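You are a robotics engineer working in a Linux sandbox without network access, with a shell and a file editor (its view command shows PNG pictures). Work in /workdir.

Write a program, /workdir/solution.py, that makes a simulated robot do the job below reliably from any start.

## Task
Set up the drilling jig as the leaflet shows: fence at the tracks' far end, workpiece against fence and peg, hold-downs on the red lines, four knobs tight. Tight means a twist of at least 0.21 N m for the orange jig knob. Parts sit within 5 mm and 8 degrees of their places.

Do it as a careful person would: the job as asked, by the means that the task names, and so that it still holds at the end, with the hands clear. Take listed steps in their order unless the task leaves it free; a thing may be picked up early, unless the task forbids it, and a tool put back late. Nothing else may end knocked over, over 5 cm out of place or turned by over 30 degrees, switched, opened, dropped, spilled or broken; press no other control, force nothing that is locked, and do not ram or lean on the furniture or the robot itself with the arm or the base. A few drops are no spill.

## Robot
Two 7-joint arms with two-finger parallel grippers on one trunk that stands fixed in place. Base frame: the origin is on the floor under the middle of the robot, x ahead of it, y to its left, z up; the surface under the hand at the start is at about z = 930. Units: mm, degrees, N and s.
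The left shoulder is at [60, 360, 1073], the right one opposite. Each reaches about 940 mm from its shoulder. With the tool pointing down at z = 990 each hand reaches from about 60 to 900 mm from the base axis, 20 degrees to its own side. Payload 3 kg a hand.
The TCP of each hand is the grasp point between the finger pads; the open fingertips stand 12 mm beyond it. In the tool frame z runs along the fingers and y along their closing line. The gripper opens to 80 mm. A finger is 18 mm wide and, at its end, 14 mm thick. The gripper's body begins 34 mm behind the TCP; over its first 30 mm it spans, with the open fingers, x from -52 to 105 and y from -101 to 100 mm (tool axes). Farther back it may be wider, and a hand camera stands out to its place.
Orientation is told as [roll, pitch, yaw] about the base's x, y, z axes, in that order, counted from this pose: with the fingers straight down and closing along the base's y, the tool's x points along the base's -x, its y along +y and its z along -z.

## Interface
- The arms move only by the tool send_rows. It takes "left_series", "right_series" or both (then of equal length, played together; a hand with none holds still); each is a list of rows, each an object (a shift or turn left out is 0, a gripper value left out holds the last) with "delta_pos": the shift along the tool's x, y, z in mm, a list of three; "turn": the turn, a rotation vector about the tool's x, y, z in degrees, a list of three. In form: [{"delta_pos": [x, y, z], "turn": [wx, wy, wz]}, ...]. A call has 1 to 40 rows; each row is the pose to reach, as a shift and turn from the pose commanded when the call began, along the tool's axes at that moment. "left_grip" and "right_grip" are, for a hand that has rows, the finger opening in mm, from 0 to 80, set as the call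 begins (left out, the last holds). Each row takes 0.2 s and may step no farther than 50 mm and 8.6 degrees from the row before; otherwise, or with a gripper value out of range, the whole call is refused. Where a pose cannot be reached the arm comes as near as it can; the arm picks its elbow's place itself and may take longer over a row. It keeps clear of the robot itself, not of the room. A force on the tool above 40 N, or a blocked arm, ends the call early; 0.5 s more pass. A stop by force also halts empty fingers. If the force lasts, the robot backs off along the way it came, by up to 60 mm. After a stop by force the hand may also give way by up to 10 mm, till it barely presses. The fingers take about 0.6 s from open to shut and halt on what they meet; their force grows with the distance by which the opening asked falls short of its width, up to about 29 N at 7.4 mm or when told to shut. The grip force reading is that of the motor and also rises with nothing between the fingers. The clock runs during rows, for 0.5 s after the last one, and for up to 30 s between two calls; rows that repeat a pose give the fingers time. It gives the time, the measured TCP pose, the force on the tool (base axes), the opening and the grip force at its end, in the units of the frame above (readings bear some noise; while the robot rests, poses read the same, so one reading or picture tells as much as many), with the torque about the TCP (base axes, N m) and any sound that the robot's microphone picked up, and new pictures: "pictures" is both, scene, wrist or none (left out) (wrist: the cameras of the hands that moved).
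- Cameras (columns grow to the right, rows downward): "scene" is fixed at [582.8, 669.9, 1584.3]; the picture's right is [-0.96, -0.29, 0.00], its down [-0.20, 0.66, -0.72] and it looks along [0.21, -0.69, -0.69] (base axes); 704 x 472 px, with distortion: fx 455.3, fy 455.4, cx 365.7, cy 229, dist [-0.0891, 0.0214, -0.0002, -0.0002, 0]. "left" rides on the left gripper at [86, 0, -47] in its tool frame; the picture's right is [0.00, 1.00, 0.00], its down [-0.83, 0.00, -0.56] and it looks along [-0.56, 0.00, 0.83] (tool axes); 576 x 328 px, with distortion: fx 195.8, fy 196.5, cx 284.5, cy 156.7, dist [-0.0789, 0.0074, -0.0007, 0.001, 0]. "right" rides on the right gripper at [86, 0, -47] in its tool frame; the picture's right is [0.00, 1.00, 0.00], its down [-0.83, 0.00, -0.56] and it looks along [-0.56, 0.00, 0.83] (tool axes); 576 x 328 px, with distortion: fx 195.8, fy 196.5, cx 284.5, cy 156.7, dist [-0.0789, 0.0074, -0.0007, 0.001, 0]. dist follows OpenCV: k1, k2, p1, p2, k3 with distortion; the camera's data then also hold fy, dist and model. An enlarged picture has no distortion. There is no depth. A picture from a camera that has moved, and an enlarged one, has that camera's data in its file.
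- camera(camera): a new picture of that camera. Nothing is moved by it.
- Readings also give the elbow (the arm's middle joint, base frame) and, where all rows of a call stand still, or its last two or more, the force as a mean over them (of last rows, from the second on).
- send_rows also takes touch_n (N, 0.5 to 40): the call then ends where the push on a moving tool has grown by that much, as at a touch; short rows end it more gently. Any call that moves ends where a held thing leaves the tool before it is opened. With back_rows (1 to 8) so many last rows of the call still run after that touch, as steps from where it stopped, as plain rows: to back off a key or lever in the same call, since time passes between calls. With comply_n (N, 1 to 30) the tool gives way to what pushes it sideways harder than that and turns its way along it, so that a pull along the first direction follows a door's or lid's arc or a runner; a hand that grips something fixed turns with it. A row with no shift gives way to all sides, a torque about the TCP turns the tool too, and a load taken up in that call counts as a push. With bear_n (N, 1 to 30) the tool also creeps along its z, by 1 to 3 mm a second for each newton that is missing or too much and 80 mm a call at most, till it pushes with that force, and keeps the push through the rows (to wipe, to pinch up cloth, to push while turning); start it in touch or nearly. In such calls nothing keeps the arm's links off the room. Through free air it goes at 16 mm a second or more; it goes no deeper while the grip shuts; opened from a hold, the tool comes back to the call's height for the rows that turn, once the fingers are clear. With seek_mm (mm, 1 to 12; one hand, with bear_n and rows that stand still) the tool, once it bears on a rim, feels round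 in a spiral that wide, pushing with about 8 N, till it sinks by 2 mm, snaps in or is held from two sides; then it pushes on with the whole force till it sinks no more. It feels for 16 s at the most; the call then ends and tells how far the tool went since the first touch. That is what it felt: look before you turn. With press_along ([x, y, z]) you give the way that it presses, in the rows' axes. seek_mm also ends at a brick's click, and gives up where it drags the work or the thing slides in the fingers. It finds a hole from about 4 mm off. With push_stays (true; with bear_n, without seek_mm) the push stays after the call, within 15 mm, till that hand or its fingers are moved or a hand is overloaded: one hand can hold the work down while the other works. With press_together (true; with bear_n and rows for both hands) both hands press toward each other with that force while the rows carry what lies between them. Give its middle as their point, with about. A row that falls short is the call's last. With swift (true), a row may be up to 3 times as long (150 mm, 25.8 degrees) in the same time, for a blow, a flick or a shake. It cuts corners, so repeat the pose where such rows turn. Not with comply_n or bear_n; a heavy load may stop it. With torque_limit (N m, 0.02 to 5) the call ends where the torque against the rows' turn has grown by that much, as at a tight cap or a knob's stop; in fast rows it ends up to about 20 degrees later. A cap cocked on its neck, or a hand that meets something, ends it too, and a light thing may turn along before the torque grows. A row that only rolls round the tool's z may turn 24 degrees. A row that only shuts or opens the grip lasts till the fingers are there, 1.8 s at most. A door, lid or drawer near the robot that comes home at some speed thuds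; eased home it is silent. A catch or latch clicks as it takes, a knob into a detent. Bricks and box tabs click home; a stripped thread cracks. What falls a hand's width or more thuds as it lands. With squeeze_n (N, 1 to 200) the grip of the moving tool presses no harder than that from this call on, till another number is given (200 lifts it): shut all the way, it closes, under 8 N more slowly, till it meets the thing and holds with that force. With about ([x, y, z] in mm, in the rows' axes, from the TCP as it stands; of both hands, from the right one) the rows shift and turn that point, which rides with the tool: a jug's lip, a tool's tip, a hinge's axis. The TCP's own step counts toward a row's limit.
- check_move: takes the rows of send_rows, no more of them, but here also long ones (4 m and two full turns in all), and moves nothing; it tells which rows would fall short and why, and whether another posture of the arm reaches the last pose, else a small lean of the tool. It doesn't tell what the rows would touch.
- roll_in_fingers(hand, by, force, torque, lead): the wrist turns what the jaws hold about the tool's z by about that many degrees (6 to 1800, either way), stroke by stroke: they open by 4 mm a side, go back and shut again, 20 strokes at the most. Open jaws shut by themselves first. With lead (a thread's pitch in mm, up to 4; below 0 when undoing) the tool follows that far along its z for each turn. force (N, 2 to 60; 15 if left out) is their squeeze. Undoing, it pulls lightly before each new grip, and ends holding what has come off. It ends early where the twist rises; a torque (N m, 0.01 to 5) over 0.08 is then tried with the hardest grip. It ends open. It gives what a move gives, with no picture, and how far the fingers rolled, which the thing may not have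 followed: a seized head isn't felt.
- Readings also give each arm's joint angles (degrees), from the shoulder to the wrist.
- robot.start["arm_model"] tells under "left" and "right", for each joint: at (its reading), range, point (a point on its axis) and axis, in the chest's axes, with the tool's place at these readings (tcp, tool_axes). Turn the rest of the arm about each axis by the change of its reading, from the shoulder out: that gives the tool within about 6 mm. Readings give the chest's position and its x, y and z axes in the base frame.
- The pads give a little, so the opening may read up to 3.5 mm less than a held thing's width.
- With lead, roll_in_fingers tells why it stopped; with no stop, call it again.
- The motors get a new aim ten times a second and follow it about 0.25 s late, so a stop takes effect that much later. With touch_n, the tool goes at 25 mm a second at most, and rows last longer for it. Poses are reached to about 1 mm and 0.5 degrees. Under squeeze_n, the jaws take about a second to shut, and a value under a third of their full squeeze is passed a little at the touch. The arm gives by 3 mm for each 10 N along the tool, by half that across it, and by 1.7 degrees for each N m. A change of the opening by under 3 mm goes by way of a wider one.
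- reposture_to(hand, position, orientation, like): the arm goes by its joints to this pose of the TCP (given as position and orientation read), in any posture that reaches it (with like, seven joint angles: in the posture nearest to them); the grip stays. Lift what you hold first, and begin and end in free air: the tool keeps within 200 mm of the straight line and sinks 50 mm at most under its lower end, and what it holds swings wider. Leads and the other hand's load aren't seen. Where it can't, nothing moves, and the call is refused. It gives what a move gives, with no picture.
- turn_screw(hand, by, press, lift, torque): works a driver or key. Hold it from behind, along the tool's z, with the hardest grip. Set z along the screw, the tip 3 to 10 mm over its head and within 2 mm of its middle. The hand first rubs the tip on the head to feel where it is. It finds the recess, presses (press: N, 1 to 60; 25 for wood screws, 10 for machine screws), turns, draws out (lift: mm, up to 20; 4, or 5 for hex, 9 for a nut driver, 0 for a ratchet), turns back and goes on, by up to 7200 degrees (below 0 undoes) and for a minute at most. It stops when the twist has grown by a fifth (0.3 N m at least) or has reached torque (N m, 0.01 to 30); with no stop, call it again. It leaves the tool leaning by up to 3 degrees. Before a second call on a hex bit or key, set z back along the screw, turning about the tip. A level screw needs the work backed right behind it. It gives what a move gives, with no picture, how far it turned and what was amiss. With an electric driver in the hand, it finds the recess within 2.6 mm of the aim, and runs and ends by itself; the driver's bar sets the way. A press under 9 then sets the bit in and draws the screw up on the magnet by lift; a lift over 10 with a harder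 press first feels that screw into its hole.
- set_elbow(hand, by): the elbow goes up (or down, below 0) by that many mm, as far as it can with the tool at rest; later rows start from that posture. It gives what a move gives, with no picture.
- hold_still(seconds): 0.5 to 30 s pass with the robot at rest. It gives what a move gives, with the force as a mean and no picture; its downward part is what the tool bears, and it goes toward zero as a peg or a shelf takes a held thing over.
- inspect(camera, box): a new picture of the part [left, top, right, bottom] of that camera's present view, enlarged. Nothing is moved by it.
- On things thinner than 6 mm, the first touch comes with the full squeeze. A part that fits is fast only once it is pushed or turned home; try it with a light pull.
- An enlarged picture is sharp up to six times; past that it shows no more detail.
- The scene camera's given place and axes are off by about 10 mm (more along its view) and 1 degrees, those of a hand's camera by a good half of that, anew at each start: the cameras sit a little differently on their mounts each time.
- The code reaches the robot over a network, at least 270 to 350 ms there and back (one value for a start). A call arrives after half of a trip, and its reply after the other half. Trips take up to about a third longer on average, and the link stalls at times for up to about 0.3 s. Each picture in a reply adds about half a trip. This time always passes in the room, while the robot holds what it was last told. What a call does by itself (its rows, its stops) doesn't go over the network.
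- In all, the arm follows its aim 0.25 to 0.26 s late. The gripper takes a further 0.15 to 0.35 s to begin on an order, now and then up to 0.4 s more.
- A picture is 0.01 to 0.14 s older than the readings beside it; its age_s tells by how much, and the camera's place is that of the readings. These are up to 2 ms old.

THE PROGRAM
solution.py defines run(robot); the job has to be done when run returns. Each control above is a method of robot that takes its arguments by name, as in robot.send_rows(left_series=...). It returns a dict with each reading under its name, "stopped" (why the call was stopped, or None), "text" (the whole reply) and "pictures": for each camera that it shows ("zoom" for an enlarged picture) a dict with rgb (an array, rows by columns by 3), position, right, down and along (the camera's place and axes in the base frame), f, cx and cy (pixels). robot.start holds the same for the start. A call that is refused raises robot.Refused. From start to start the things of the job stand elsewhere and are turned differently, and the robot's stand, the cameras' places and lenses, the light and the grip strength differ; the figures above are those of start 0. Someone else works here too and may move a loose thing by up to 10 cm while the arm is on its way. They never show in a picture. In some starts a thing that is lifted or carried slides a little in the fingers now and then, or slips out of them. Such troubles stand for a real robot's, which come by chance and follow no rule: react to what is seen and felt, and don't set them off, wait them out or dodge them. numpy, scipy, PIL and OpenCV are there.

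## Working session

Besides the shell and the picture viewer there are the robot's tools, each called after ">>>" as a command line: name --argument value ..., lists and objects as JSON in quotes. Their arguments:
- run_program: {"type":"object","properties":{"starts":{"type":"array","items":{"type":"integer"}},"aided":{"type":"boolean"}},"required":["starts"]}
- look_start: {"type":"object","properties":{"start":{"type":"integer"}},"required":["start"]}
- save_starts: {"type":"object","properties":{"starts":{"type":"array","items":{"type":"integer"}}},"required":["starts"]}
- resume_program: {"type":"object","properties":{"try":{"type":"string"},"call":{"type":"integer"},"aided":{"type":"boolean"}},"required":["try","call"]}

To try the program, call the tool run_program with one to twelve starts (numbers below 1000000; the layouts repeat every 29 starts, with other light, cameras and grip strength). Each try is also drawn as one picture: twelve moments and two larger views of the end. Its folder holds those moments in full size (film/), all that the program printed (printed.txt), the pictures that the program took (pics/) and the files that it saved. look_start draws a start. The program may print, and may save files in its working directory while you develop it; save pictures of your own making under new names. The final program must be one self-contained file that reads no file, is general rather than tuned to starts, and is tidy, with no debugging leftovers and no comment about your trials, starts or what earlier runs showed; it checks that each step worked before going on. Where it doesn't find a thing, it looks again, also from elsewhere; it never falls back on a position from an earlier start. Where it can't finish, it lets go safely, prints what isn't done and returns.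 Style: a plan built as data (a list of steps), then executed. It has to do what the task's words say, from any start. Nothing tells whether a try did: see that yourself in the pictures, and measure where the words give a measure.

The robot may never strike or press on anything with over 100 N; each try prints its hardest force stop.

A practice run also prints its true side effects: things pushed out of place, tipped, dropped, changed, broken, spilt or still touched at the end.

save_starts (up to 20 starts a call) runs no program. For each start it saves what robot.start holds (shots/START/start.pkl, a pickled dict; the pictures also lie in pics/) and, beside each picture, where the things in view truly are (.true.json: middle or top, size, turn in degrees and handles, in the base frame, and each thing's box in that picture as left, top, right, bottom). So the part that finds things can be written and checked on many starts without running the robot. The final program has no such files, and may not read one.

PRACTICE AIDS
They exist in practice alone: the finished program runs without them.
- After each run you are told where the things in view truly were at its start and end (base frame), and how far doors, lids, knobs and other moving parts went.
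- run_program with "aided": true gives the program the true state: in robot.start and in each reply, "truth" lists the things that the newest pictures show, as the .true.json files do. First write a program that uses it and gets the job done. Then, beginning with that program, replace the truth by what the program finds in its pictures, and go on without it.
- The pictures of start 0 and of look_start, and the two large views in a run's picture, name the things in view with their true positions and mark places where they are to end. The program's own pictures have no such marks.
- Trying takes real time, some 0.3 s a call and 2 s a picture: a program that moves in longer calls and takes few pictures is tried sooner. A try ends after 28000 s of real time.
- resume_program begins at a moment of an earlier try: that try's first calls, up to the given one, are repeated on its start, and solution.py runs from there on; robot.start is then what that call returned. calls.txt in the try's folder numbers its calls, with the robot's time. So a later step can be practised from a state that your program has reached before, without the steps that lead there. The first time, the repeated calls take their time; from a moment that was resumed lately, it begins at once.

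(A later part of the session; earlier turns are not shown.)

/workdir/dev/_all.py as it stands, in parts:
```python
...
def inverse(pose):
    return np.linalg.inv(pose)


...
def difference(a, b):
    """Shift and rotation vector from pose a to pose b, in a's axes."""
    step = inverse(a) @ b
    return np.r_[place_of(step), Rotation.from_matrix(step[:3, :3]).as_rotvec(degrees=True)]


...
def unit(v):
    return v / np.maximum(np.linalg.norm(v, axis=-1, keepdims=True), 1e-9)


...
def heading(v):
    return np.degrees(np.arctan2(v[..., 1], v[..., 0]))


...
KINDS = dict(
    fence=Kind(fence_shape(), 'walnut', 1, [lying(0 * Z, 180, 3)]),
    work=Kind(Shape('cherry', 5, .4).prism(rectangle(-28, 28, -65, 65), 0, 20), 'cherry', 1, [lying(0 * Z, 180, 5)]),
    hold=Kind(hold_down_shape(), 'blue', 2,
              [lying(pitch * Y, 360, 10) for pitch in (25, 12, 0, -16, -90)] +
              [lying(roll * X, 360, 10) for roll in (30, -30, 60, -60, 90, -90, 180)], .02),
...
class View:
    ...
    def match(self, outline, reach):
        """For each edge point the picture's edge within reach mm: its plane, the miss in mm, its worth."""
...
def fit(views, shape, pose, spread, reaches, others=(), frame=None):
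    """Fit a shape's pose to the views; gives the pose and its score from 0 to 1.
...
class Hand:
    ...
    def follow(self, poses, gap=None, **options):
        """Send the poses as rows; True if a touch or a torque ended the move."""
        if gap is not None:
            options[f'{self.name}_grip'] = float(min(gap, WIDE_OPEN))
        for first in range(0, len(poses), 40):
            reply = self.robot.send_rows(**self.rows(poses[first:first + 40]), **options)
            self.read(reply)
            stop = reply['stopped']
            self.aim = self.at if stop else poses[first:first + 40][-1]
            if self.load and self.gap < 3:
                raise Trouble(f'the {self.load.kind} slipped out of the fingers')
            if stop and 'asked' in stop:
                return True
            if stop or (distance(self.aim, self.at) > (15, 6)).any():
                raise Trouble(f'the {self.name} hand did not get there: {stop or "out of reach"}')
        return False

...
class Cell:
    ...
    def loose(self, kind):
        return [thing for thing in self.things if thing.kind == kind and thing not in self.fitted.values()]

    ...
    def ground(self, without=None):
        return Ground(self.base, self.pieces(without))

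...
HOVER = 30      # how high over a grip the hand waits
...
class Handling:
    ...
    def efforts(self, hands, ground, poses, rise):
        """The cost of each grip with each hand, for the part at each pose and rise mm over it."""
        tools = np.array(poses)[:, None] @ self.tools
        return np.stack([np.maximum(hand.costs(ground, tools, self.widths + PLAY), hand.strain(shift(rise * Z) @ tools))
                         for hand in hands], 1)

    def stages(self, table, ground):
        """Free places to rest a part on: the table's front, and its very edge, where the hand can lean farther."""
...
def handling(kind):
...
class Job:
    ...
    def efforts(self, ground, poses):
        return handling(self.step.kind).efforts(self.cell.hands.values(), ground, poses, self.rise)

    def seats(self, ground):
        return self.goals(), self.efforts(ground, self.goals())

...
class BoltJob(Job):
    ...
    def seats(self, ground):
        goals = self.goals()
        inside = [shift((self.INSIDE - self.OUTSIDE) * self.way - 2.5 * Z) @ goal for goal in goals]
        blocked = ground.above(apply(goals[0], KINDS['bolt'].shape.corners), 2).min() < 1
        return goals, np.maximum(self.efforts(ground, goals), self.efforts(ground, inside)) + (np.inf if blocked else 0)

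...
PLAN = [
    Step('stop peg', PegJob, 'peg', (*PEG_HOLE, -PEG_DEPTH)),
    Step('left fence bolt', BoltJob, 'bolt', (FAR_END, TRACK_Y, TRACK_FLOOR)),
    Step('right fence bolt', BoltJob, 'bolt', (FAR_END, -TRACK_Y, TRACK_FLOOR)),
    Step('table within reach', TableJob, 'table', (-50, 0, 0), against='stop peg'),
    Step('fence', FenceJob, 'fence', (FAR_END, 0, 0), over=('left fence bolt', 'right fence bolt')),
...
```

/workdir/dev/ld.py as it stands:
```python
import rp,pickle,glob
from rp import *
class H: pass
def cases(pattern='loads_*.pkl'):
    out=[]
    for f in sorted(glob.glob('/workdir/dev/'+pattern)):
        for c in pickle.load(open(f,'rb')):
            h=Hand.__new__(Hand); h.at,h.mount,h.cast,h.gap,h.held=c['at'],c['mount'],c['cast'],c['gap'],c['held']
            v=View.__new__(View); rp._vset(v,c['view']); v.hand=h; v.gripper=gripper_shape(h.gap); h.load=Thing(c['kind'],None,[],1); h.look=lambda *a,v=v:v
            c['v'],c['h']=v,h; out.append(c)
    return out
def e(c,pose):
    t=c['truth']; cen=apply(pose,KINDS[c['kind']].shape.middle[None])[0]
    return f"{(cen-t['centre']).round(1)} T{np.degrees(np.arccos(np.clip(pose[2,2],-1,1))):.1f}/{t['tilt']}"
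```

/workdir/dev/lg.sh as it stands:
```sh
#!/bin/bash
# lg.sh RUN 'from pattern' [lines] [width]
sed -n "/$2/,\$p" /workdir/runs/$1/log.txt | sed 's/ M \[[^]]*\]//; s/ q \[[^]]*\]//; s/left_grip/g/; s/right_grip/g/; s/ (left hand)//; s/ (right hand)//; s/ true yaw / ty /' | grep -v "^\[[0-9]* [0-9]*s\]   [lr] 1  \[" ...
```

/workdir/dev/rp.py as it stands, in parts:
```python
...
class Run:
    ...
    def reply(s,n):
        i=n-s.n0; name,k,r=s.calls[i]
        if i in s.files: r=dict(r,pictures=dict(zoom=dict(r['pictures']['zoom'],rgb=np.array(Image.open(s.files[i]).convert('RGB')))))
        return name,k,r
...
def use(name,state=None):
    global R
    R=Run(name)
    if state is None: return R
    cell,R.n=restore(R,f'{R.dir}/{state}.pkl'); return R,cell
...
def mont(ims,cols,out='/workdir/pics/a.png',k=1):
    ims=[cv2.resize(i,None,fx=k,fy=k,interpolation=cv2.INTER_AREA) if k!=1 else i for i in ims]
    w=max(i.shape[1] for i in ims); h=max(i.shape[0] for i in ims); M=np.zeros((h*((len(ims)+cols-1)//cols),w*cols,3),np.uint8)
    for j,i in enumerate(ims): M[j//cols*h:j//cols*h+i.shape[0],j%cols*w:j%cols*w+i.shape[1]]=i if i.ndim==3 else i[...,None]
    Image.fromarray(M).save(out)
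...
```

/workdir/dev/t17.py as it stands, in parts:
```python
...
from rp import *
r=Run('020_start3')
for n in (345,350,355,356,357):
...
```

View /workdir/pics/a.png

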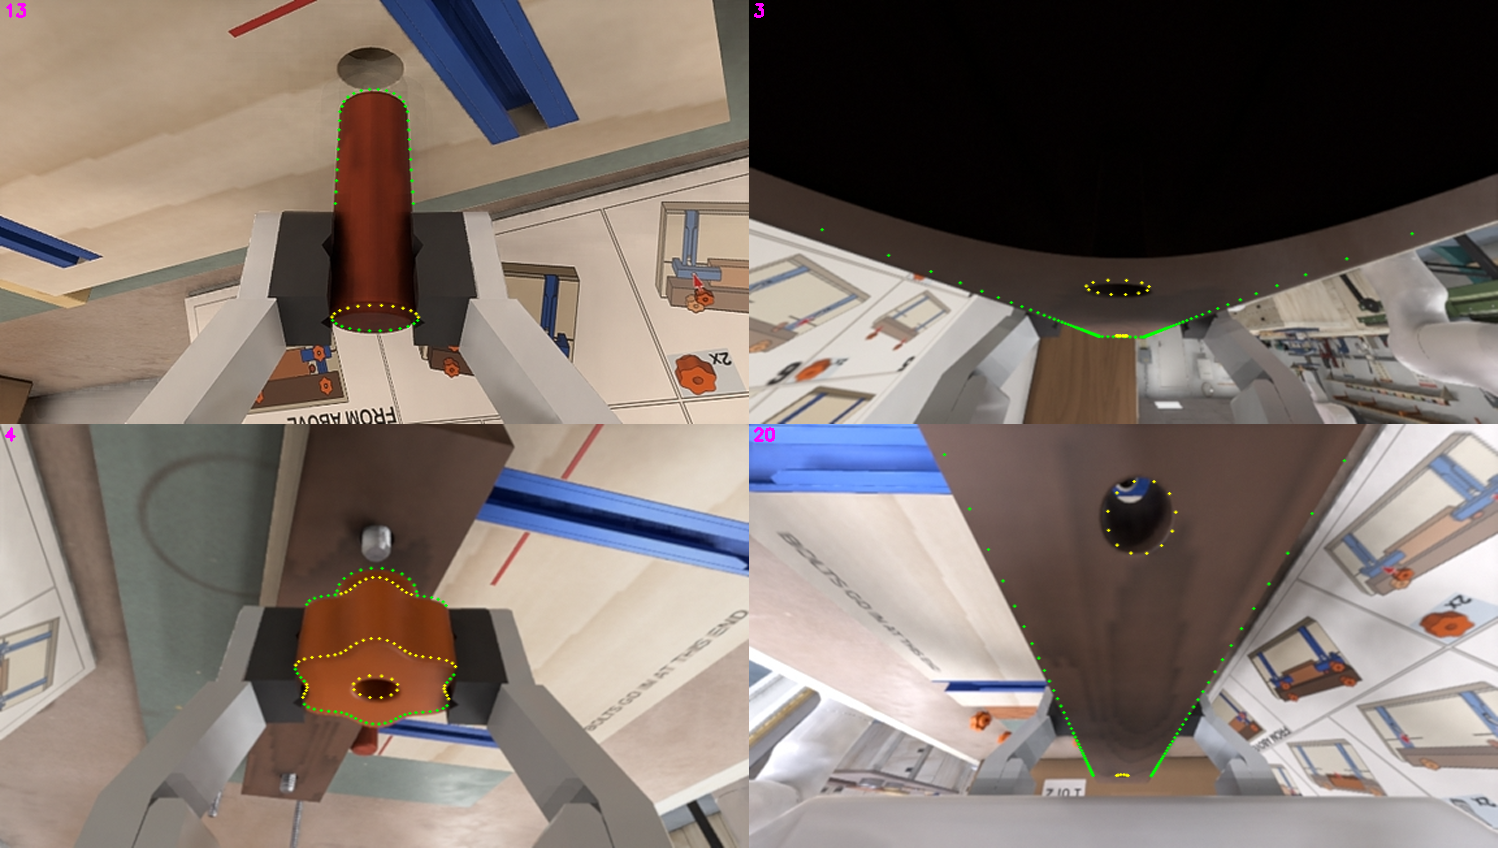

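```bash
cd /workdir/dev; cat > t20.py <<'EOF'
from ld import *
import sys
C=cases()
def frame_of(at,pose):
    closing=at[:3,1]; frame=at.copy()
    frame[:3,2]=unit(pose[:3,2]-closing*(pose[:3,2]@closing)+.01*frame[:3,2]); frame[:3,0]=np.cross(closing,frame[:3,2]); return frame
for i,c in enumerate(C):
    pose=c['at']@c['held']; sh=KINDS[c['kind']].shape; fr=frame_of(c['at'],pose); spin=10 if c['kind']=='bolt' else .1
    o=[]
    for spread,reaches in (((.15,.15,.15,.15,.3,spin),(1.5,1.2,.8,.7,.7)),((4,.3,4,.3,.5,spin),(6,4,3,2,1.2,.8,.7,.7)),((4,.3,4,.3,4,spin),(6,4,3,2,1.2,.8,.7,.7))):
        p,s=fit([c['v']],sh,pose,spread,reaches,frame=fr); d=difference(fr,p@inverse(pose)@fr)
        o.append(f'{s:.2f} {d[:3].round(1)} {d[4]:.1f}'.ljust(30))
    print(i,c['kind'],e(c,pose).ljust(28),*o)
EOF
python3 t20.py
```

```text
0 peg [-0.1  0.5  1.4] T0.2/1      0.60 [-0.   0.1 -0.1] -0.0     0.72 [ 0.4 -0.  -1. ] -0.3     0.70 [ 0.5 -0.  -1. ] -0.2    
1 bolt [-0.  -0.1  0. ] T0.4/0      0.72 [0.  0.1 0.1] -0.0        0.80 [-0.8  0.1  1. ] 0.2      0.81 [-0.4  0.1  0.9] 0.7     
2 bolt [ 0.5  0.2 -0.3] T0.1/0      0.73 [ 0.1 -0.   0.2] -0.2     0.81 [-0.5 -0.1  1.1] 0.2      0.81 [-0.  -0.1  0.9] 0.6     
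3 fence [-0.3 -0.5  0.4] T0.5/0      0.41 [0.  0.  0.2] 0.1         0.52 [-1.6  0.   0.7] 0.2      0.52 [-1.6  0.   0.7] 0.2     
4 knob [ 0.2 -0.3 -0.3] T0.2/0      0.74 [0.2 0.  0.3] -0.2        0.78 [0.4 0.2 0.4] -0.1        0.78 [0.5 0.2 0.3] -0.3       
5 knob [-0.   0.1  2.5] T0.1/2      0.20 [ 0.   0.  -0.1] -0.1     0.78 [-1.2  0.  -1.4] 0.0      0.78 [-1.2  0.  -1.4] 0.0     
6 bolt [ 0.8 -0.8 -0.9] T0.3/0      0.68 [ 0.  -0.1  0.1] -0.1     0.77 [-0.7 -0.1  1. ] 0.1      0.70 [-1.  -0.1 -0.4] -2.6    
7 bolt [-0.1 -0.6 -0.2] T0.1/0      0.66 [ 0.1 -0.1  0.2] -0.3     0.68 [ 1.3 -0.2 -0.4] -0.1     0.69 [ 0.1 -0.1 -0.5] -2.2    
8 work [-0.3 -0.8 -0.1] T0.1/0      0.76 [ 0.1 -0.   0.2] 0.0      0.83 [-0.   0.1  0.6] 0.1      0.83 [-0.   0.1  0.6] 0.1     
9 hold [0.1 0.4 0.3] T0.2/2         0.69 [0.  0.1 0.1] -0.1        0.74 [-0.2  0.1  0.5] -0.3     0.74 [-0.1  0.1  0.4] -0.6    
10 hold [0.7 0.6 0.9] T0.2/1         0.77 [0.  0.1 0.1] 0.2         0.80 [0.  0.1 0.2] 0.4         0.80 [-0.   0.1  0.3] 0.4     
11 knob [-0.5 -0.1 -0. ] T0.1/0      0.78 [-0.   0.1  0. ] -0.1     0.78 [-0.4  0.1  0.2] -0.1     0.79 [-0.4  0.1  0.2] -0.3    
12 knob [-0.4  0.1  0.5] T0.3/0      0.75 [0.1 0.1 0.3] -0.3        0.79 [-0.3  0.1  0.6] 0.2      0.82 [-0.6  0.1  0.8] 0.8     
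13 peg [-0.5 -0.2 -0.1] T0.2/1      0.70 [ 0.1 -0.1  0.1] -0.3     0.71 [ 0.5 -0.2  0.3] 0.0      0.77 [ 1.8 -0.2  0.3] 2.5     
14 peg [-0.7 -0.1  0.2] T8.0/8      0.65 [ 0.1 -0.1  0.1] -0.2     0.68 [ 0.6 -0.2  0.3] 0.1      0.73 [ 1.9 -0.2  0.3] 2.5     
15 peg [-0.2 -0.3  0.8] T7.9/8      0.66 [ 0.1 -0.2  0.1] -0.2     0.68 [ 0.6 -0.2  0.3] 0.1      0.71 [ 1.9 -0.2  0.2] 2.6     
16 peg [-0.5 -0.3 -1.1] T0.3/0      0.74 [ 0.1 -0.2  0.2] -0.3     0.85 [ 1.2 -0.3 -0.1] 0.0      0.87 [ 0.2 -0.3  0.4] -1.2    
17 bolt [-0.7  1.3  2.1] T0.7/0      0.50 [-0.1 -0.2 -0.1] 0.2      0.79 [ 0.5 -0.3 -1.8] 0.2      0.80 [ 1.1 -0.2 -2.1] 0.8     
18 bolt [-0.1  0.6  0.1] T0.3/1      0.67 [-0.  -0.2 -0. ] 0.2      0.72 [-0.7 -0.3  0.8] 0.3      0.76 [ 0.8 -0.2  0.1] 1.9     
19 bolt [ 0.2  0.4 -1. ] T0.5/1      0.67 [-0.  -0.2  0. ] 0.1      0.72 [-0.6 -0.3  0.8] 0.3      0.75 [ 0.7 -0.3  0.1] 1.7     
20 fence [-0.4 -0.4 -0.2] T0.4/0      0.52 [-0.  -0.   0.1] 0.1      0.70 [-0.4 -0.4  0.8] 0.0      0.70 [-0.4 -0.4  0.8] 0.0     
21 knob [ 0.1 -0.9  0.2] T0.4/1      0.59 [-0.1 -0.1 -0.4] -0.1     0.63 [-0.5 -0.2 -0.5] -0.2     0.56 [ 1.  -0.1 -1.1] 1.8     
22 knob [-0.1  0.5  0.4] T5.2/5      0.50 [-0.1 -0.1 -0.4] -0.1     0.54 [ 2.7 -0.4 -1.5] 0.1      0.62 [ 1.5 -0.1 -1.8] 5.0     
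23 knob [-1.4  1.   0. ] T5.2/5      0.43 [-0.1 -0.  -0.4] -0.1     0.52 [ 2.6 -0.4 -1.6] 0.1      0.64 [ 3.  -0.3 -2.1] 4.6     
24 peg [-0.3 -0.5  0.2] T0.1/1      0.80 [0.1 0.2 0.1] -0.3        0.81 [0.3 0.2 0.2] -0.3        0.86 [-0.8  0.2  0.6] -1.6    
25 bolt [-0.6 -0.8 -1.4] T0.2/0      0.71 [0.1 0.1 0.1] -0.1        0.83 [-0.7  0.1  1.1] 0.1      0.84 [-0.3  0.1  0.9] 0.5     
26 bolt [ 0.5 -0.7 -1.3] T0.3/0      0.74 [0.  0.1 0.1] 0.0         0.84 [-0.9  0.2  1.1] 0.2      0.84 [-0.5  0.2  1. ] 0.6     
27 fence [-0.5  0.7 -0.2] T0.3/0      0.72 [-0.   0.1  0.2] 0.4      0.77 [-0.1  0.1  0.7] 0.1      0.77 [-0.1  0.1  0.7] 0.1     
28 fence [ 0.4  0.1 -0.5] T0.3/0      0.59 [-0.  -0.   0.1] -0.2     0.61 [-1.9  0.1  0.3] -0.1     0.61 [-1.9  0.1  0.3] -0.1    
29 fence [ 0.   0.  -2.1] T0.1/3      0.16 [-0.  0.  0.] 0.1         0.18 [-1.8 -0.  -1. ] 0.0      0.17 [-0.3 -0.  -1.3] -0.2    
30 fence [-0.4 -0.3 -1.5] T0.3/3      0.16 [-0.  0.  0.] 0.2         0.19 [ 0.6 -0.  -1.6] -0.1     0.19 [ 0.4 -0.1 -1.6] -0.2    
31 knob [-0.2  0.2  0.6] T0.2/0      0.72 [-0.  0. -0.] 0.1         0.72 [-0.8  0.1  0.1] -0.1     0.72 [-0.7  0.1  0. ] -0.2    
32 knob [-0.5  0.1  0.5] T0.1/0      0.85 [0.1 0.  0.2] -0.2        0.84 [0.1 0.1 0.2] -0.2        0.84 [0.1 0.1 0.2] -0.2       
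33 knob [-0.2 -0.1 -0.5] T0.1/0      0.58 [0.  0.  0.1] -0.1        0.58 [-0.5  0.   0.4] -0.0     0.63 [-1.2  0.1  0.9] 1.3     
34 bolt [-0.1 -0.5 -0.6] T0.5/0      0.72 [0.  0.1 0.1] 0.0         0.79 [-0.6  0.1  0.8] 0.2      0.79 [0.1 0.1 0.5] 0.9        
35 bolt [-0.1 -0.6 -1. ] T0.4/1      0.76 [0.1 0.1 0.1] -0.1        0.84 [-0.9  0.1  1.1] 0.3      0.84 [-0.4  0.1  1. ] 0.9     
36 work [-0.3 -0.4 -0.5] T0.3/0      0.78 [-0.3  0.   0.2] -0.1     0.84 [-0.5  0.   0.5] 0.0      0.84 [-0.5  0.   0.5] 0.0     
37 hold [ 0.4  0.5 -0.2] T16.3/16    0.76 [-0. -0.  0.] -0.0        0.77 [-0.2  0.   0.1] 0.0      0.77 [-0.2  0.   0.1] -0.0    
38 hold [-0.6 -1.3 -0. ] T0.2/2      0.60 [0.1 0.1 0.2] 0.0         0.68 [-0.6  0.1  0.9] 0.2      0.68 [-0.7  0.1  1.1] 0.8     
39 hold [ 0.4 -0.1  0.6] T0.2/0      0.78 [0. 0. 0.] 0.2            0.78 [ 0.4  0.  -0. ] 0.2      0.78 [ 0.4  0.  -0. ] 0.2     
40 knob [ 0.  -0.3  0.3] T0.2/0      0.81 [0.1 0.  0.2] -0.2        0.81 [-0.   0.1  0.2] -0.2     0.82 [0.1 0.  0.1] -0.6       
41 knob [-0.  -0.7 -0.1] T0.1/0      0.66 [ 0. -0.  0.] 0.2         0.68 [ 0.9 -0.1 -0. ] 0.3      0.79 [ 0.2 -0.   0.2] 1.9     
```

```bash
cd /workdir/dev; python3 - <<'EOF'
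from rp import *
import re,collections
r=Run('020_start3')
for n in (354,355): print(n,r.reply(n)[2]['text'][:420],'\n')
cnt=collections.Counter()
for nm in ('020_start2','020_start3','020_start5','020_start9'):
    r=Run(nm)
    for name,k,rep in r.calls[1:]:
        if name=='send_rows' and isinstance(rep,dict):
            t=rep['text'].split('\n')[0]; cnt[re.sub(r'-?\d+\.?\d*','N',t)[:260]]+=1
for t,c in cnt.most_common(20): print(c,t)
EOF
./lg.sh 020_start3 '^\[33[89] ' 26 210
```

```text
354 clock: 689.0
left_position: [398.9, 418.4, 1118.4]
left_orientation: [0.1, -0.3, 0.2]
left_force: [-1.2, -0.5, -0.6]
left_mean force: [0.1, -0.08, 0.09]
left_moment: [0.02, -0.02, 0.04]
left_finger_gap: 80.1
left_grip_force: 0.1
left_joint angles: [-15.3, -39.2, 4.6, 147.8, 3.1, 71.0, -12.5]
left_elbow: [-71.0, 318.7, 1371.2]
right_position: [792.6, -8.1, 1032.0]
right_orientation: [0.0, -19.7, -44.6]
right_force: [4 

355 clock: 690.2
left_position: [399.0, 418.4, 1118.3]
left_orientation: [0.1, -0.3, 0.2]
left_force: [-0.9, 0.4, -0.1]
left_moment: [0.01, -0.03, -0.01]
left_finger_gap: 80.1
left_grip_force: 0.1
left_joint angles: [-15.3, -39.2, 4.6, 147.8, 3.1, 71.0, -12.5]
left_elbow: [-71.0, 318.7, 1371.2]
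right_position: [792.6, -8.1, 1032.0]
right_orientation: [0.0, -19.7, -44.6]
right_force: [2.0, -0.1, -0.5]
right_moment: [0.0,  

2154 clock: N
[338 668s] twist 0.3
[339 669s] twist 0.15
[340 670s]   r 3 {'swift': False} [792.5, -7.8, 1032.1] [-0.1, -19.7, -36.7] F [-6.5, -2.0, 1.4] g 29.6  
[341 672s] twist 0.45
[342 673s] twist 0.36
[343 674s] twist 0.14
[344 676s] twist 0.13
[345 677s]   r 3 {'swift': False} [793.6, -7.5, 1031.8] [-0.3, -19.6, -42.6] F [-8.3, -4.4, 1.6] g 29.6  
[346 678s] twist 0.25
[347 680s] twist 0.22
[348 681s] twist 0.16
[349 682s] twist 0.13
[350 684s]   r 3 {'swift': False} [792.6, -8.1, 1032.0] [0.0, -19.7, -44.9] F [0.5, 0.3, 1.0] g 29.9  
[351 685s] twist 0.11
[352 686s] twist 0.4
[353 688s] twist 0.03
[354 689s] twist -0.03
[355 690s]   r 3 {'swift': False} [792.6, -8.1, 1032.0] [0.0, -19.7, -44.6] F [2.0, -0.1, -0.5] g 29.4  
[355 690s] TROUBLE the right hand did not get there: out of reach
[356 693s]   r 1 {'g': 42.8} [792.6, -8.0, 1032.0] [0.0, -19.6, -44.5] F [-0.4, -0.3, 1.1] g 42.4  
[356 693s] TROUBLE the right hand did not get there: out of reach
[357 695s]   r 3  [770.0, -29.6, 1059.1] [0.0, -19.6, -45.0] F [-0.3, 0.0, -0.1] g 42.4  
[357 695s] TROUBLE the right hand did not get there: out of reach
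[358 696s]   l 4  [399.1, 418.5, 1118.3] [0.1, -0.3, 0.2] F [-0.3, 1.0, 0.9] g 80.1  
[359 701s]   r 19  [486.6, -490.3, 1118.1] [0.4, 0.0, 11.2] F [-0.2, -0.1, 0.0] g 42.4  
[359 701s] TROUBLE the right hand did not get there: out of reach
```

```bash
cd /workdir/dev; python3 - <<'EOF'
from rp import *
import re,collections
cnt=collections.Counter()
for nm in ('020_start2','020_start3','020_start5','020_start9'):
    r=Run(nm)
    for name,k,rep in r.calls[1:]:
        if name=='send_rows' and isinstance(rep,dict):
            for t in rep['text'].split('\n'):
                if not re.match(r'(left_|right_|clock|chest)',t): cnt[re.sub(r'-?\d+\.?\d*','N',t)[:330]]+=1
for t,c in cnt.most_common(20): print(c,t)
EOF
grep -aE "^\[(3[0-3][0-9]) " /workdir/runs/020_start3/log.txt | cut -c1-200 | sed -n '1,14p'; for s in 2 9; do echo; grep -aE "twist|swift': False" /workdir/runs/020_start$s/log.txt | sed -E "s/.*twist (.*)/\1/; s/.*swift.: False\} \[.*\] \[(.*), (.*), (.*)\] F.* M \[.*, (.*)\] g ([0-9.]*).*/| yaw \3 M \4 g \5 ||/" | tr '\n' ' ' | cut -c1-2500; done
```

```text
1368 left joints allow a turn about the tool's z of: [N, N]
786 right joints allow a turn about the tool's z of: [N, N]
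129 stopped in row N (left hand): the force on the tool changed by as much as was asked; the commanded pose now lies on the row's line, as far along as the tool got
41 stopped in row N (right hand): the force on the tool changed by as much as was asked; the commanded pose now lies on the row's line, as far along as the tool got
6 stopped in row N (right hand): the torque grew by the amount asked; the commanded pose is now the measured one
5 stopped in row N (left hand): the torque grew by the amount asked; the commanded pose is now the measured one
2 right hand out of reach, approached as far as the arm can: row N (row N: the arm is stretched; short by N mm and N degrees)
[300 598s]   r 5 {'swift': True, 'torque_limit': 0.15, 'right_grip': 0.0} [793.4, -8.7, 1033.0] [-0.2, -19.9, -14.2] F [-0.4, -1.2, 2.1] M [-0.08, 0.03, 0.04] g 29.7 q [33, 46, -8, 60, -9, 59, 46]  
[301 600s]   r 4 {'swift': True, 'right_grip': 42.8} [793.8, -12.3, 1032.8] [-0.3, -20.2, 45.7] F [0.6, -1.2, 0.0] M [0.06, 0.01, 0.0] g 42.5 q [16, 43, 12, 68, -2, 51, -21]  
[302 602s]   r 5 {'swift': True, 'torque_limit': 0.15, 'right_grip': 0.0} [793.8, -9.4, 1033.0] [-0.3, -19.6, -14.2] F [-2.2, -2.8, 1.0] M [-0.14, 0.19, 0.01] g 29.5 q [33, 46, -8, 60, -9, 60, 46]  
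[303 604s]   r 4 {'swift': True, 'right_grip': 42.8} [793.7, -12.1, 1032.2] [0.1, -20.2, 45.7] F [-0.3, -0.6, -0.4] M [0.0, -0.04, 0.02] g 42.4 q [16, 43, 13, 68, -1, 51, -21]  
[304 607s]   r 5 {'swift': True, 'torque_limit': 0.15, 'right_grip': 0.0} [793.4, -9.5, 1032.5] [0.1, -19.8, -14.1] F [-2.3, 1.0, -0.2] M [0.09, 0.06, 0.0] g 29.7 q [33, 46, -8, 61, -9, 59, 46]  
[305 609s]   r 4 {'swift': True, 'right_grip': 42.8} [793.1, -12.2, 1032.3] [-0.2, -20.3, 45.9] F [-0.1, 0.6, 0.2] M [-0.02, 0.02, 0.04] g 43.2 q [16, 42, 13, 68, -2, 51, -21]  
[306 612s]   r 5 {'swift': True, 'torque_limit': 0.15, 'right_grip': 0.0} [792.6, -9.2, 1032.2] [-0.4, -19.6, -14.2] F [-3.0, -0.3, -0.4] M [-0.04, 0.17, 0.04] g 29.6 q [33, 46, -8, 60, -9, 60, 46]  
[307 614s]   r 4 {'swift': True, 'right_grip': 42.8} [793.8, -12.5, 1032.4] [-0.2, -20.2, 46.3] F [0.0, 0.7, 0.2] M [-0.01, 0.01, -0.02] g 42.3 q [16, 43, 13, 68, -2, 51, -22]  
[308 616s]   r 5 {'swift': True, 'torque_limit': 0.15, 'right_grip': 0.0} [792.5, -9.9, 1032.4] [-0.3, -19.5, -14.2] F [-3.4, -1.5, 0.6] M [-0.07, 0.19, 0.01] g 29.4 q [33, 46, -8, 61, -8, 60, 46]  
[309 619s]   r 4 {'swift': True, 'right_grip': 42.8} [794.1, -12.2, 1032.0] [-0.1, -19.9, 46.1] F [0.2, 0.2, 0.1] M [0.0, 0.02, -0.01] g 42.6 q [16, 43, 13, 67, -2, 52, -22]  
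[310 621s]   r 5 {'swift': True, 'torque_limit': 0.15, 'right_grip': 0.0} [792.8, -9.8, 1031.8] [0.1, -19.5, -14.3] F [-2.7, -2.6, 0.4] M [-0.12, 0.19, 0.07] g 29.6 q [33, 46, -8, 61, -8, 59, 46]  
[311 623s]   r 4 {'swift': True, 'right_grip': 42.8} [794.0, -12.3, 1031.4] [-0.4, -20.2, 46.3] F [1.1, 0.8, 0.2] M [-0.03, -0.01, 0.02] g 43.4 q [16, 43, 13, 68, -2, 51, -22]  
[312 625s]   r 5 {'swift': True, 'torque_limit': 0.15, 'right_grip': 0.0} [793.0, -10.1, 1032.5] [0.0, -19.8, -14.5] F [-1.9, -1.0, 2.4] M [-0.08, 0.14, 0.05] g 29.5 q [33, 46, -8, 61, -8, 59, 46]  
[313 628s]   r 4 {'swift': True, 'right_grip': 42.8} [793.6, -12.1, 1032.2] [-0.1, -20.1, 45.8] F [-0.1, 0.3, 0.2] M [0.0, 0.01, 0.03] g 42.3 q [16, 43, 13, 68, -2, 51, -21]  

| yaw 15.1 M 0.02 g 29.8 || 0.08 0.06 0.08 0.06 | yaw 22.2 M 0.12 g 29.6 || 0.09 0.03 0.06 0.07 | yaw 16.1 M 0.2 g 29.6 || 0.14 0.01 0.12 0.14 | yaw 10.3 M 0.17 g 29.6 || 0.07 0.02 0.06 0.08 | yaw 4.7 M 0.37 g 29.6 || 0.2 0.23 0.12 0.27 | yaw -1.4 M 0.41 g 29.6 || 0.19 0.13 0.22 0.23 | yaw -7.1 M 0.56 g 29.6 || 0.4 0.34 0.15 0.25 | yaw -13.1 M 0.54 g 29.6 || 0.47 0.41 0.34 0.15 | yaw -18.7 M 0.76 g 30.0 || | yaw -15.2 M 0.02 g 29.3 || -0.11 -0.09 -0.44 -0.22 | yaw -23.7 M 0.58 g 29.6 || 0.14 0.24 0.45 0.29 | yaw -29.5 M 0.52 g 30.2 || 0.49 0.23 0.5 0.28 | yaw -35.8 M 0.7 g 30.9 || | yaw 14.9 M -0.02 g 29.3 || -0.03 0.01 -0.03 0.01 | yaw 1.4 M 0.12 g 29.6 || 0.07 0.06 0.03 0.08 | yaw -4.7 M 0.14 g 29.6 || 0.13 0.11 0.1 0.03 | yaw -10.6 M 0.15 g 29.6 || 0.11 0.09 0.11 0.02 | yaw -16.4 M 0.3 g 29.6 || 0.13 0.08 0.09 0.08 | yaw -22.3 M 0.25 g 29.6 || 0.2 0.24 0.1 0.09 | yaw -28.4 M 0.37 g 29.6 || 0.22 0.28 0.15 0.19 | yaw -34.2 M 0.51 g 29.6 || 0.24 0.35 0.18 0.25 | yaw -40.0 M 0.48 g 29.6 || 0.33 0.36 0.33 0.3 | yaw -45.6 M 0.75 g 29.7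 || | yaw 0.0 M 0.01 g 29.7 || 0.01 0.02 -0.03 -0.03 | yaw -115.1 M 0.17 g 29.3 || 0.07 0.05 0.03 -0.03 | yaw -121.0 M 0.17 g 29.3 || 0.07 0.11 0.04 0.06 | yaw -126.9 M 0.17 g 29.3 || 0.12 0.07 0.1 0.04 | yaw -132.7 M 0.28 g 29.3 || 0.09 0.12 0.11 0.12 | yaw -138.5 M 0.43 g 29.3 || 0.23 0.18 0.21 0.09 | yaw -144.4 M 0.41 g 29.3 || 0.27 0.17 0.16 0.15 | yaw -150.4 M 0.5 g 29.3 || 0.4 0.27 0.22 0.27 | yaw -156.2 M 0.47 g 29.3 || 0.43 0.31 0.29 0.26 | yaw -161.9 M 0.64 g 29.3 || 

| yaw 0.6 M 0.03 g 29.4 || -0.05 -0.02 -0.03 -0.05 | yaw 26.3 M 0.12 g 29.5 || 0.1 -0.04 -0.01 0.01 | yaw 20.5 M 0.25 g 29.5 || 0.12 0.03 0.13 0.01 | yaw 14.3 M 0.25 g 29.5 || 0.17 0.14 0.0 0.05 | yaw 8.5 M 0.3 g 29.5 || 0.18 0.24 0.15 0.08 | yaw 2.9 M 0.35 g 29.5 || 0.16 0.24 0.16 0.04 | yaw -3.0 M 0.43 g 29.5 || 0.26 0.31 0.22 0.19 | yaw -8.8 M 0.62 g 29.6 || 0.3 0.38 0.29 0.19 | yaw -14.6 M 0.72 g 30.0 || 0.46 0.29 0.4 0.23 | yaw -20.6 M 0.68 g 30.4 || | yaw -75.1 M 0.02 g 29.7 || -0.02 -0.02 -0.03 -0.01 | yaw -8.9 M 0.12 g 29.7 || 0.07 0.02 -0.04 0.11 | yaw -14.6 M 0.09 g 29.7 || -0.05 0.0 0.13 0.14 | yaw -20.4 M 0.31 g 29.7 || 0.2 0.15 0.11 0.09 | yaw -26.5 M 0.35 g 29.7 || 0.15 0.17 0.22 0.2 | yaw -32.0 M 0.34 g 29.7 || 0.14 0.24 0.23 0.41 | yaw -38.0 M 0.66 g 29.8 || 0.33 0.25 0.22 0.37 | yaw -43.9 M 0.65 g 29.8 || 0.23 0.43 0.33 0.33 | yaw -49.9 M 0.7 g 30.5 || | yaw 14.5 M -0.01 g 29.7 || -0.02 -0.07 -0.04 -0.03 | yaw 20.8 M 0.09 g 29.7 || 0.07 0.06 0.05 0.0 | yaw 14.9 M 0.2 g 29.7 || 0.05 0.04 0.08 0.02 | yaw 8.8 M 0.16 g 29.7 || 0.12 0.08 0.02 0.05 | yaw 2.9 M 0.36 g 29.7 || 0.15 0.17 0.15 0.08 | yaw -3.0 M 0.29 g 29.7 || 0.2 0.17 0.1 0.15 | yaw -8.6 M 0.49 g 29.7 || 0.24 0.15 0.15 0.12 | yaw -14.6 M 0.5 g 29.7 || 0.3 0.19 0.26 0.14 | yaw -20.6 M 0.47 g 29.7 || 0.4 0.23 0.29 0.16 | yaw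 -26.3 M 0.63 g 29.8 || 0.44 0.39 0.23 0.26 | yaw -32.2 M 0.64 g 29.8 || | yaw -0.1 M -0.02 g 29.5 || -0.06 -0.03 -0.01 0.02 | yaw -132.9 M 0.1 g 29.6 || 0.06 0.06 0.06 0.02 | yaw -139.0 M 0.13 g 29.6 || 0.09 0.05 0.01 0.05 | yaw -144.7 M 0.27 g 29.6 || 0.11 0.08 0.05 0.12 | yaw -150.7 M 0.29 g 29.6 || 0.07 0.09 0.01 0.13 | yaw -156.5 M 0.32 g 29.6 || 0.2 0.18 0.16 0.13 | yaw -162.6 M 0.48 g 29.6 || 0.26 0.19 0.2 0.12 | yaw -168.2 M 0.4 g 29.7 || 0.33 0.29 0.1 0.25 | yaw -174.0 M 0.53 g 29.7 || 0.3 0.42 0.43 0.34 | yaw -180.0 M 0.79 g 29.7 || 
```

```bash
cd /workdir/dev; ./lg.sh 020_start5 '^\[737 ' 100 170 | grep -vE "^\[[0-9]+ [0-9]+s\]   [lr] [0-9]+  " | head -50; echo ......; ./lg.sh 020_start5 '^\[1180 ' 90 170 | grep -E "table|touch_n': 22|PICK|STEP|refit"; ls /workdir/runs/020_start5
```

```text
[737 1162s] refit 737 [759.9 -10.2 960.1] yaw 0.0 tilt 0.0 ERR [-0.1 -0.2  0.1] ty -90.0 tilt 0
[737 1162s] measure True bolt 736 0.70 [ 844.7 -110.1  991.6] yaw 0.8 tilt 0.0 ERR [-1.3 -0.1 -0.4] ty 90.0 tilt 0 rel [ 84.82 -99.95 -10.5 ]
[737 1162s] === STEP 3 table within reach
[738 1166s]   r 9 {'g': 80.0} [771.4, 62.7, 1055.5] [-0.2, 29.8, 179.9] F [0.1, 0.6, -0.4] g 79.7  
[740 1166s] refit 740 [760.   -9.9 960.1] yaw 0.0 tilt 0.0 ERR [0.  0.1 0.1] ty -90.0 tilt 0
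[740 1166s] measure True peg 739 0.62 [807.4  63.9 980.6] yaw -58.8 tilt 0.0 ERR [-0.6 -0.1  0.6] ty 77.0 tilt 0 rel [ 47.39  73.79 -20.  ]
[741 1166s]   check left hand would fall short: row 2, 3 (row 2: the arm would meet the other arm; short by 139.0 mm and 8.0 degrees; no clear posture reaches the last po
[742 1166s]   check left hand would fall short: row 2, 3 (row 2: the arm would meet the other arm; short by 150.0 mm and 3.0 degrees; no clear posture reaches the last po
[743 1166s]   check left hand would fall short: row 3, 4, 5 (row 3: the arm would meet the other arm; short by 9.0 mm and 3.0 degrees; no clear posture reaches the last p
[744 1166s]   check left hand would fall short: row 2, 3 (row 2: the arm would meet the other arm; short by 135.0 mm and 7.0 degrees; no clear posture reaches the last po
[745 1166s]   check left hand would fall short: row 2, 3 (row 2: the arm would meet the other arm; short by 120.0 mm and 8.0 degrees; no clear posture reaches the last po
[746 1166s]   check left hand would fall short: row 2, 3 (row 2: the arm would meet the other arm; short by 150.0 mm and 3.0 degrees; no clear posture reaches the last po
[747 1166s]   check left hand would fall short: row 2, 3 (row 2: the arm would meet the other arm; short by 138.0 mm and 5.0 degrees; no clear posture reaches the last po
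[748 1166s]   check left hand would fall short: row 2, 3 (row 2: the arm would meet the other arm; short by 143.0 mm and 15.0 degrees; no clear posture reaches the last p
[749 1166s]   check left hand would fall short: row 3, 4, 5 (row 3: the arm would meet the other arm; short by 42.0 mm and 12.0 degrees; no clear posture reaches the last
[750 1166s]   check left hand would fall short: row 3, 4 (row 3: the arm would meet the other arm; short by 163.0 mm and 43.0 degrees; no clear posture reaches the last p
[751 1166s]   check left hand would fall short: row 3, 4, 5 (row 3: the arm would meet the other arm; short by 12.0 mm and 4.0 degrees; no clear posture reaches the last 
[752 1166s]   check left hand would fall short: row 4, 5 (row 4: the arm would meet the other arm; short by 139.0 mm and 46.0 degrees; no clear posture reaches the last p
[753 1166s]   check left hand would fall short: row 4, 5, 6 (row 4: the arm would meet the other arm; short by 28.0 mm and 10.0 degrees; no clear posture reaches the last
[754 1166s]   check left hand would fall short: row 2, 3 (row 2: the arm would meet the other arm; short by 173.0 mm and 11.0 degrees; no clear posture reaches the last p
[755 1166s]   check left hand would fall short: row 2, 3 (row 2: the arm would meet the other arm; short by 160.0 mm and 9.0 degrees; no clear posture reaches the last po
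[756 1166s]   check left hand would fall short: row 2, 3 (row 2: the arm would meet the other arm; short by 114.0 mm and 7.0 degrees; no clear posture reaches the last po
[757 1166s]   check left hand would fall short: row 2, 3 (row 2: the arm would meet the other arm; short by 139.0 mm and 5.0 degrees; no clear posture reaches the last po
[758 1166s]   check left hand would fall short: row 3, 4, 5 (row 3: the arm would meet the other arm; short by 41.0 mm and 12.0 degrees; no clear posture reaches the last
[759 1166s]   check left hand would fall short: row 2, 3 (row 2: the arm would meet the other arm; short by 138.0 mm and 8.0 degrees; no clear posture reaches the last po
[760 1166s]   check left hand would fall short: row 2, 3 (row 2: the arm would meet the other arm; short by 147.0 mm and 16.0 degrees; no clear posture reaches the last p
[761 1166s]   check left hand would fall short: row 3, 4, 5 (row 3: the arm would meet the other arm; short by 12.0 mm and 4.0 degrees; no clear posture reaches the last 
[762 1166s]   check left hand would fall short: row 2, 3 (row 2: the arm would meet the other arm; short by 147.0 mm and 3.0 degrees; no clear posture reaches the last po
[763 1166s]   check left hand would fall short: row 4, 5, 6 (row 4: the arm would meet the other arm; short by 19.0 mm and 8.0 degrees; no clear posture reaches the last 
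[764 1166s]   check left hand would fall short: row 4, 5, 6 (row 4: the arm would meet the other arm; short by 6.0 mm and 2.0 degrees; no clear posture reaches the last p
[765 1166s]   check left hand would fall short: row 2, 3 (row 2: the arm would meet the other arm; short by 173.0 mm and 11.0 degrees; no clear posture reaches the last p
[766 1166s]   check left hand would fall short: row 2, 3 (row 2: the arm would meet the other arm; short by 151.0 mm and 3.0 degrees; no clear posture reaches the last po
[767 1166s]   check left hand would fall short: row 3, 4, 5 (row 3: the arm would meet the other arm; short by 34.0 mm and 11.0 degrees; no clear posture reaches the last
[768 1166s] PICK peg right cost 5.8 lean 30>30 final True tcp [-0.75 -1.3  38.6 ]
[769 1179s]   r 5 {'g': 28.0} [807.1, 64.7, 1026.8] [0.0, 29.9, -178.8] F [-0.3, -1.6, -0.5] g 28.3  
[770 1179s] confirm peg [807.9  63.9 980.6] yaw -58.2 tilt 0.0 ERR [-0.1 -0.1  0.6] ty 77.0 tilt 0
[771 1182s]   r 8 {'touch_n': 5} [807.7, 65.7, 995.5] [0.0, 29.9, -178.3] F [0.1, 0.3, 0.1] g 28.3  
[773 1185s]   r 1 {'g': 0.0} [806.7, 64.0, 997.1] [0.0, 29.9, -177.8] F [0.2, 0.2, 0.2] g 14.9  
[774 1189s]   r 17 {'touch_n': 22} [760.7, 62.0, 998.2] [-0.2, 30.3, -177.8] F [14.9, 2.8, 1.3] g 14.9  
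[775 1192s]   r 1 {'g': 28.0} [761.0, 62.1, 998.2] [-0.2, 29.7, -177.7] F [-0.5, 0.3, 0.8] g 27.9  
[777 1202s]   l 15 {'g': 80.0} [523.3, 26.5, 1136.5] [0.1, 0.3, -0.1] F [0.4, -0.2, -0.5] g 80.0  
[778 1202s] table [722.9 -15.8 960.1] yaw 6.6 tilt 0.0 ERR [-2.1 -0.8  0.1] ty -83.0 tilt 0
[779 1208s]   l 20 {'g': 80.0} [747.6, 35.0, 1056.6] [-0.3, 14.9, -120.2] F [-0.6, -0.1, 0.5] g 80.0  
[781 1208s] refit 781 [725.2 -15.1 960.1] yaw 6.6 tilt 0.0 ERR [ 0.2 -0.1  0.1] ty -83.0 tilt 0
[781 1208s] measure True peg 780 0.65 [763.9  62.6 980.6] yaw -51.4 tilt 0.0 ERR [-0.1 -0.4  0.6] ty 80.0 tilt 0 rel [ 47.37  72.69 -20.  ]
[782 1208s] PICK peg left cost 0.0 lean 0>0 final True tcp [-0.  0. 39.]
[783 1213s]   l 9 {'g': 28.0} [763.3, 61.8, 1027.5] [-0.2, 0.2, -81.6] F [0.1, 0.2, 1.0] g 28.4  
[784 1213s] confirm peg [764.   62.6 980.6] yaw -49.7 tilt 0.0 ERR [ 0.  -0.4  0.6] ty 80.0 tilt 0
[785 1216s]   l 8 {'touch_n': 5} [762.6, 62.1, 997.0] [-0.1, 0.3, -79.7] F [-0.2, -0.2, -1.0] g 28.4  
[788 1220s]   l 1 {'g': 0.0} [764.3, 62.1, 997.3] [-0.1, 0.3, -79.7] F [0.3, 0.6, 0.3] g 14.9  
......
[1180 1965s] === STEP 7 table back in its place
[1184 1969s] refit 1184 [723.4 -13.6 960.1] yaw 7.3 tilt 0.0 ERR [-0.6  0.4  0.1] ty -83.0 tilt 0
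[1185 1969s] PICK peg left cost 8.7 lean 10>10 final True tcp [-3.2  -5.54 43.5 ]
[1194 1988s]   l 16 {'touch_n': 22} [766.1, 62.2, 1002.2] [0.4, -9.7, 4.4] F [-0.2, 0.3, -0.4] g 14.7 stopped in row 7: TOUCH 
[1198 1993s] table [732.3 -14.2 960.1] yaw 6.0 tilt 0.0 ERR [ 1.3 -0.2  0.1] ty -84.0 tilt 0
[1201 2000s] refit 1201 [730.3 -13.8 960.1] yaw 5.9 tilt 0.0 ERR [-0.7  0.2  0.1] ty -84.0 tilt 0
[1202 2000s] PICK peg left cost 8.7 lean 10>10 final True tcp [-3.2  -5.54 43.5 ]
[1209 2016s]   l 14 {'touch_n': 22} [769.0, 62.4, 1001.7] [0.5, -10.2, 3.7] F [1.5, -0.2, 1.8] g 14.6 stopped in row 5: TOUCH 
[1213 2022s] table [733.2 -14.3 960.1] yaw 5.4 tilt 0.0 ERR [-0.8 -0.3  0.1] ty -85.0 tilt 0
[1216 2028s] refit 1216 [733.6 -13.6 960.1] yaw 5.3 tilt 0.0 ERR [-0.4  0.4  0.1] ty -85.0 tilt 0
[1217 2028s] PICK peg left cost 8.7 lean 10>10 final True tcp [-3.2  -5.54 43.5 ]
[1223 2043s]   l 12 {'touch_n': 22} [773.9, 62.9, 1002.4] [0.1, -9.5, -1.1] F [-2.1, 0.6, 2.3] g 14.4 stopped in row 5: TOUCH 
[1227 2049s] table [736.9 -13.1 960.1] yaw 5.0 tilt 0.0 ERR [0.9 0.9 0.1] ty -85.0 tilt 0
[1230 2055s] refit 1230 [735.6 -13.4 960.1] yaw 4.8 tilt 0.0 ERR [-0.4  0.6  0.1] ty -85.0 tilt 0
[1231 2055s] PICK peg left cost 8.7 lean 10>10 final True tcp [-3.2  -5.54 43.5 ]
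[1239 2073s]   l 11 {'touch_n': 22} [785.0, 62.3, 1001.7] [0.1, -9.7, -0.6] F [3.2, 0.7, 0.7] g 14.7 stopped in row 8: TOUCH 
[1243 2079s] table [746.2 -13.  960.1] yaw 2.2 tilt 0.0 ERR [-0.8 -0.   0.1] ty -88.0 tilt 0
[1243 2079s] === STEP 8 left clamp bolt
[1245 2082s] refit 1245 [747.  -12.7 960.1] yaw 2.3 tilt 0.0 ERR [-0.   0.3  0.1] ty -88.0 tilt 0
[1248 2087s] PICK bolt left cost 0.0 lean 0>0 final True tcp [ 0.  0. 39.]
[1265 2121s] refit 1265 [747.5 -12.6 960.1] yaw 2.2 tilt 0.0 ERR [0.5 0.4 0.1] ty -88.0 tilt 0
calls.txt
film
film.png
log.txt
pics
printed.txt
replies.pkl
solution.py
state0.pkl
state1.pkl
state10.pkl
state2.pkl
state3.pkl
state4.pkl
state5.pkl
state6.pkl
state7.pkl
state8.pkl
state9.pkl
```

```bash
cd /workdir; ls runs/020_start5/film; python3 -c "
from PIL import Image
im=Image.open('runs/020_start5/film.png'); print(im.size)"
```

```text
00_0s.png
01_49s.png
02_138s.png
03_214s.png
04_326s.png
05_615s.png
06_761s.png
07_1048s.png
08_1289s.png
09_1589s.png
10_2175s.png
11_2356s.png
(1280, 1000)
```

View /workdir/runs/020_start5/film.png

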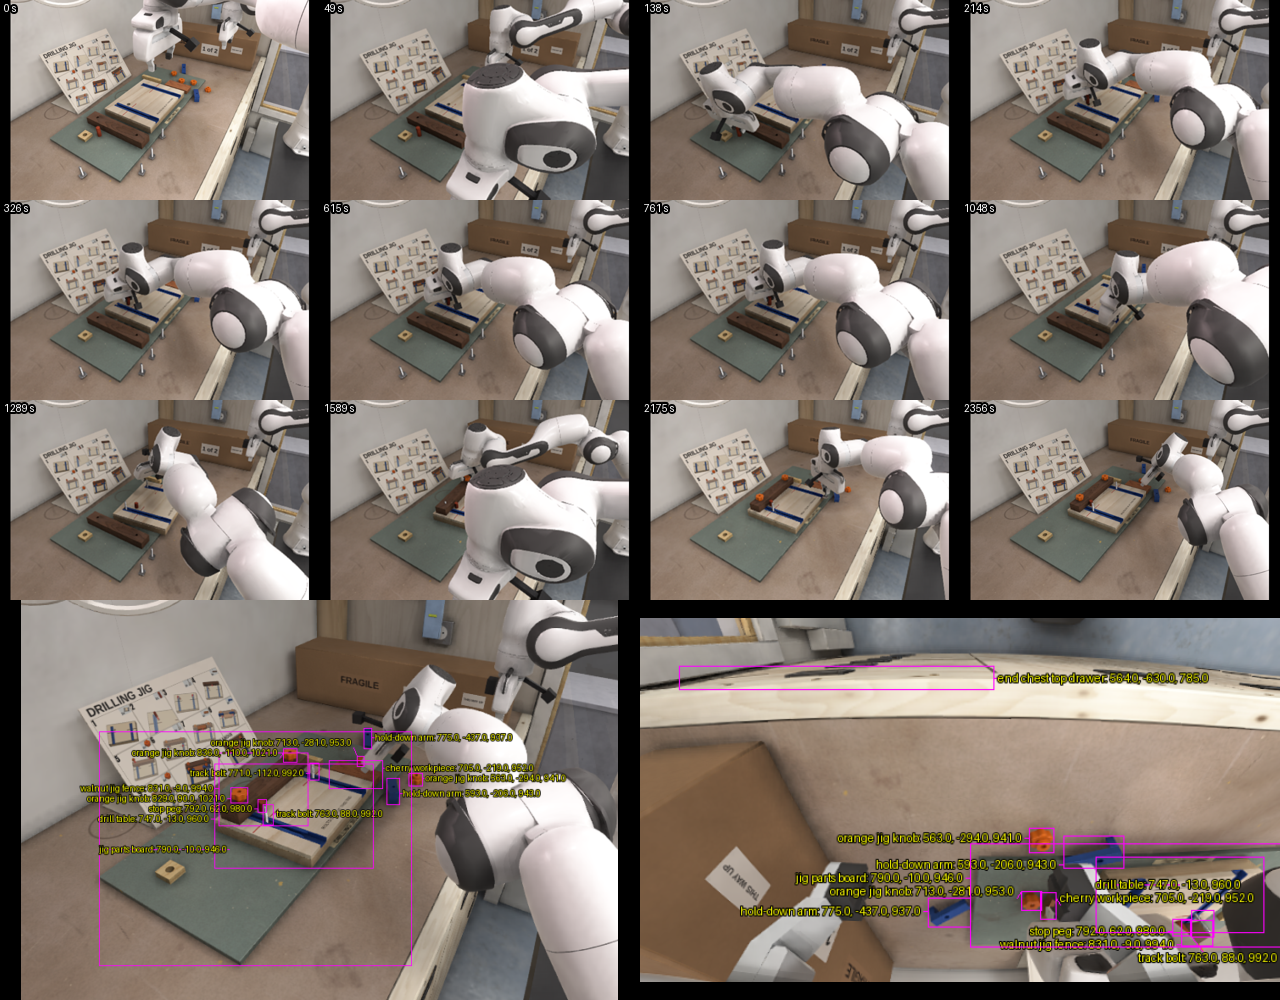

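```bash
cd /workdir/dev; cat > t21.py <<'EOF'
import rp,sys
from rp import *
def topview(cell,out='/workdir/pics/a.png',extra=()):
    g=cell.ground(); H=g.heights[0]; x0,y0=150,250
    im=cv2.applyColorMap(np.clip((H-925)*2.4,0,255).astype(np.uint8),cv2.COLORMAP_JET)[x0:700,y0:1300][::-1,::-1]
    return im[...,::-1]
if __name__=='__main__':
  ims=[]
  for st in ('state7','state10'):
    r,cell=use('020_start5',st); r.quiet=True
    step=PLAN[10]; job=step.job(cell,step); t=cell.loose('work')[0]; g=cell.ground(t); grips=handling('work'); hands=list(cell.hands.values())
    tk=grips.efforts(hands,g,[t.pose],HOVER)[0]; goals,ah=job.seats(g)
    print(st,t.middle,heading(t.pose[:,0]),'take',np.isfinite(tk).sum(1),'goal',np.isfinite(ah).sum(2),'both',np.isfinite(tk+ah).sum(2), len(grips.stages(cell.table,g)[0]))
    ims.append(topview(cell))
  mont(ims,1)
EOF
python3 t21.py
```

```text
state7 [ 704.64 -218.36  951.9 ] 89.9951297215388 take [0 0] goal [[51 67]
 [51 67]] both [[0 0]
 [0 0]] 32
state10 [ 704.64 -218.36  951.9 ] 89.9951297215388 take [0 0] goal [[29 43]
 [29 43]] both [[0 0]
 [0 0]] 32
```

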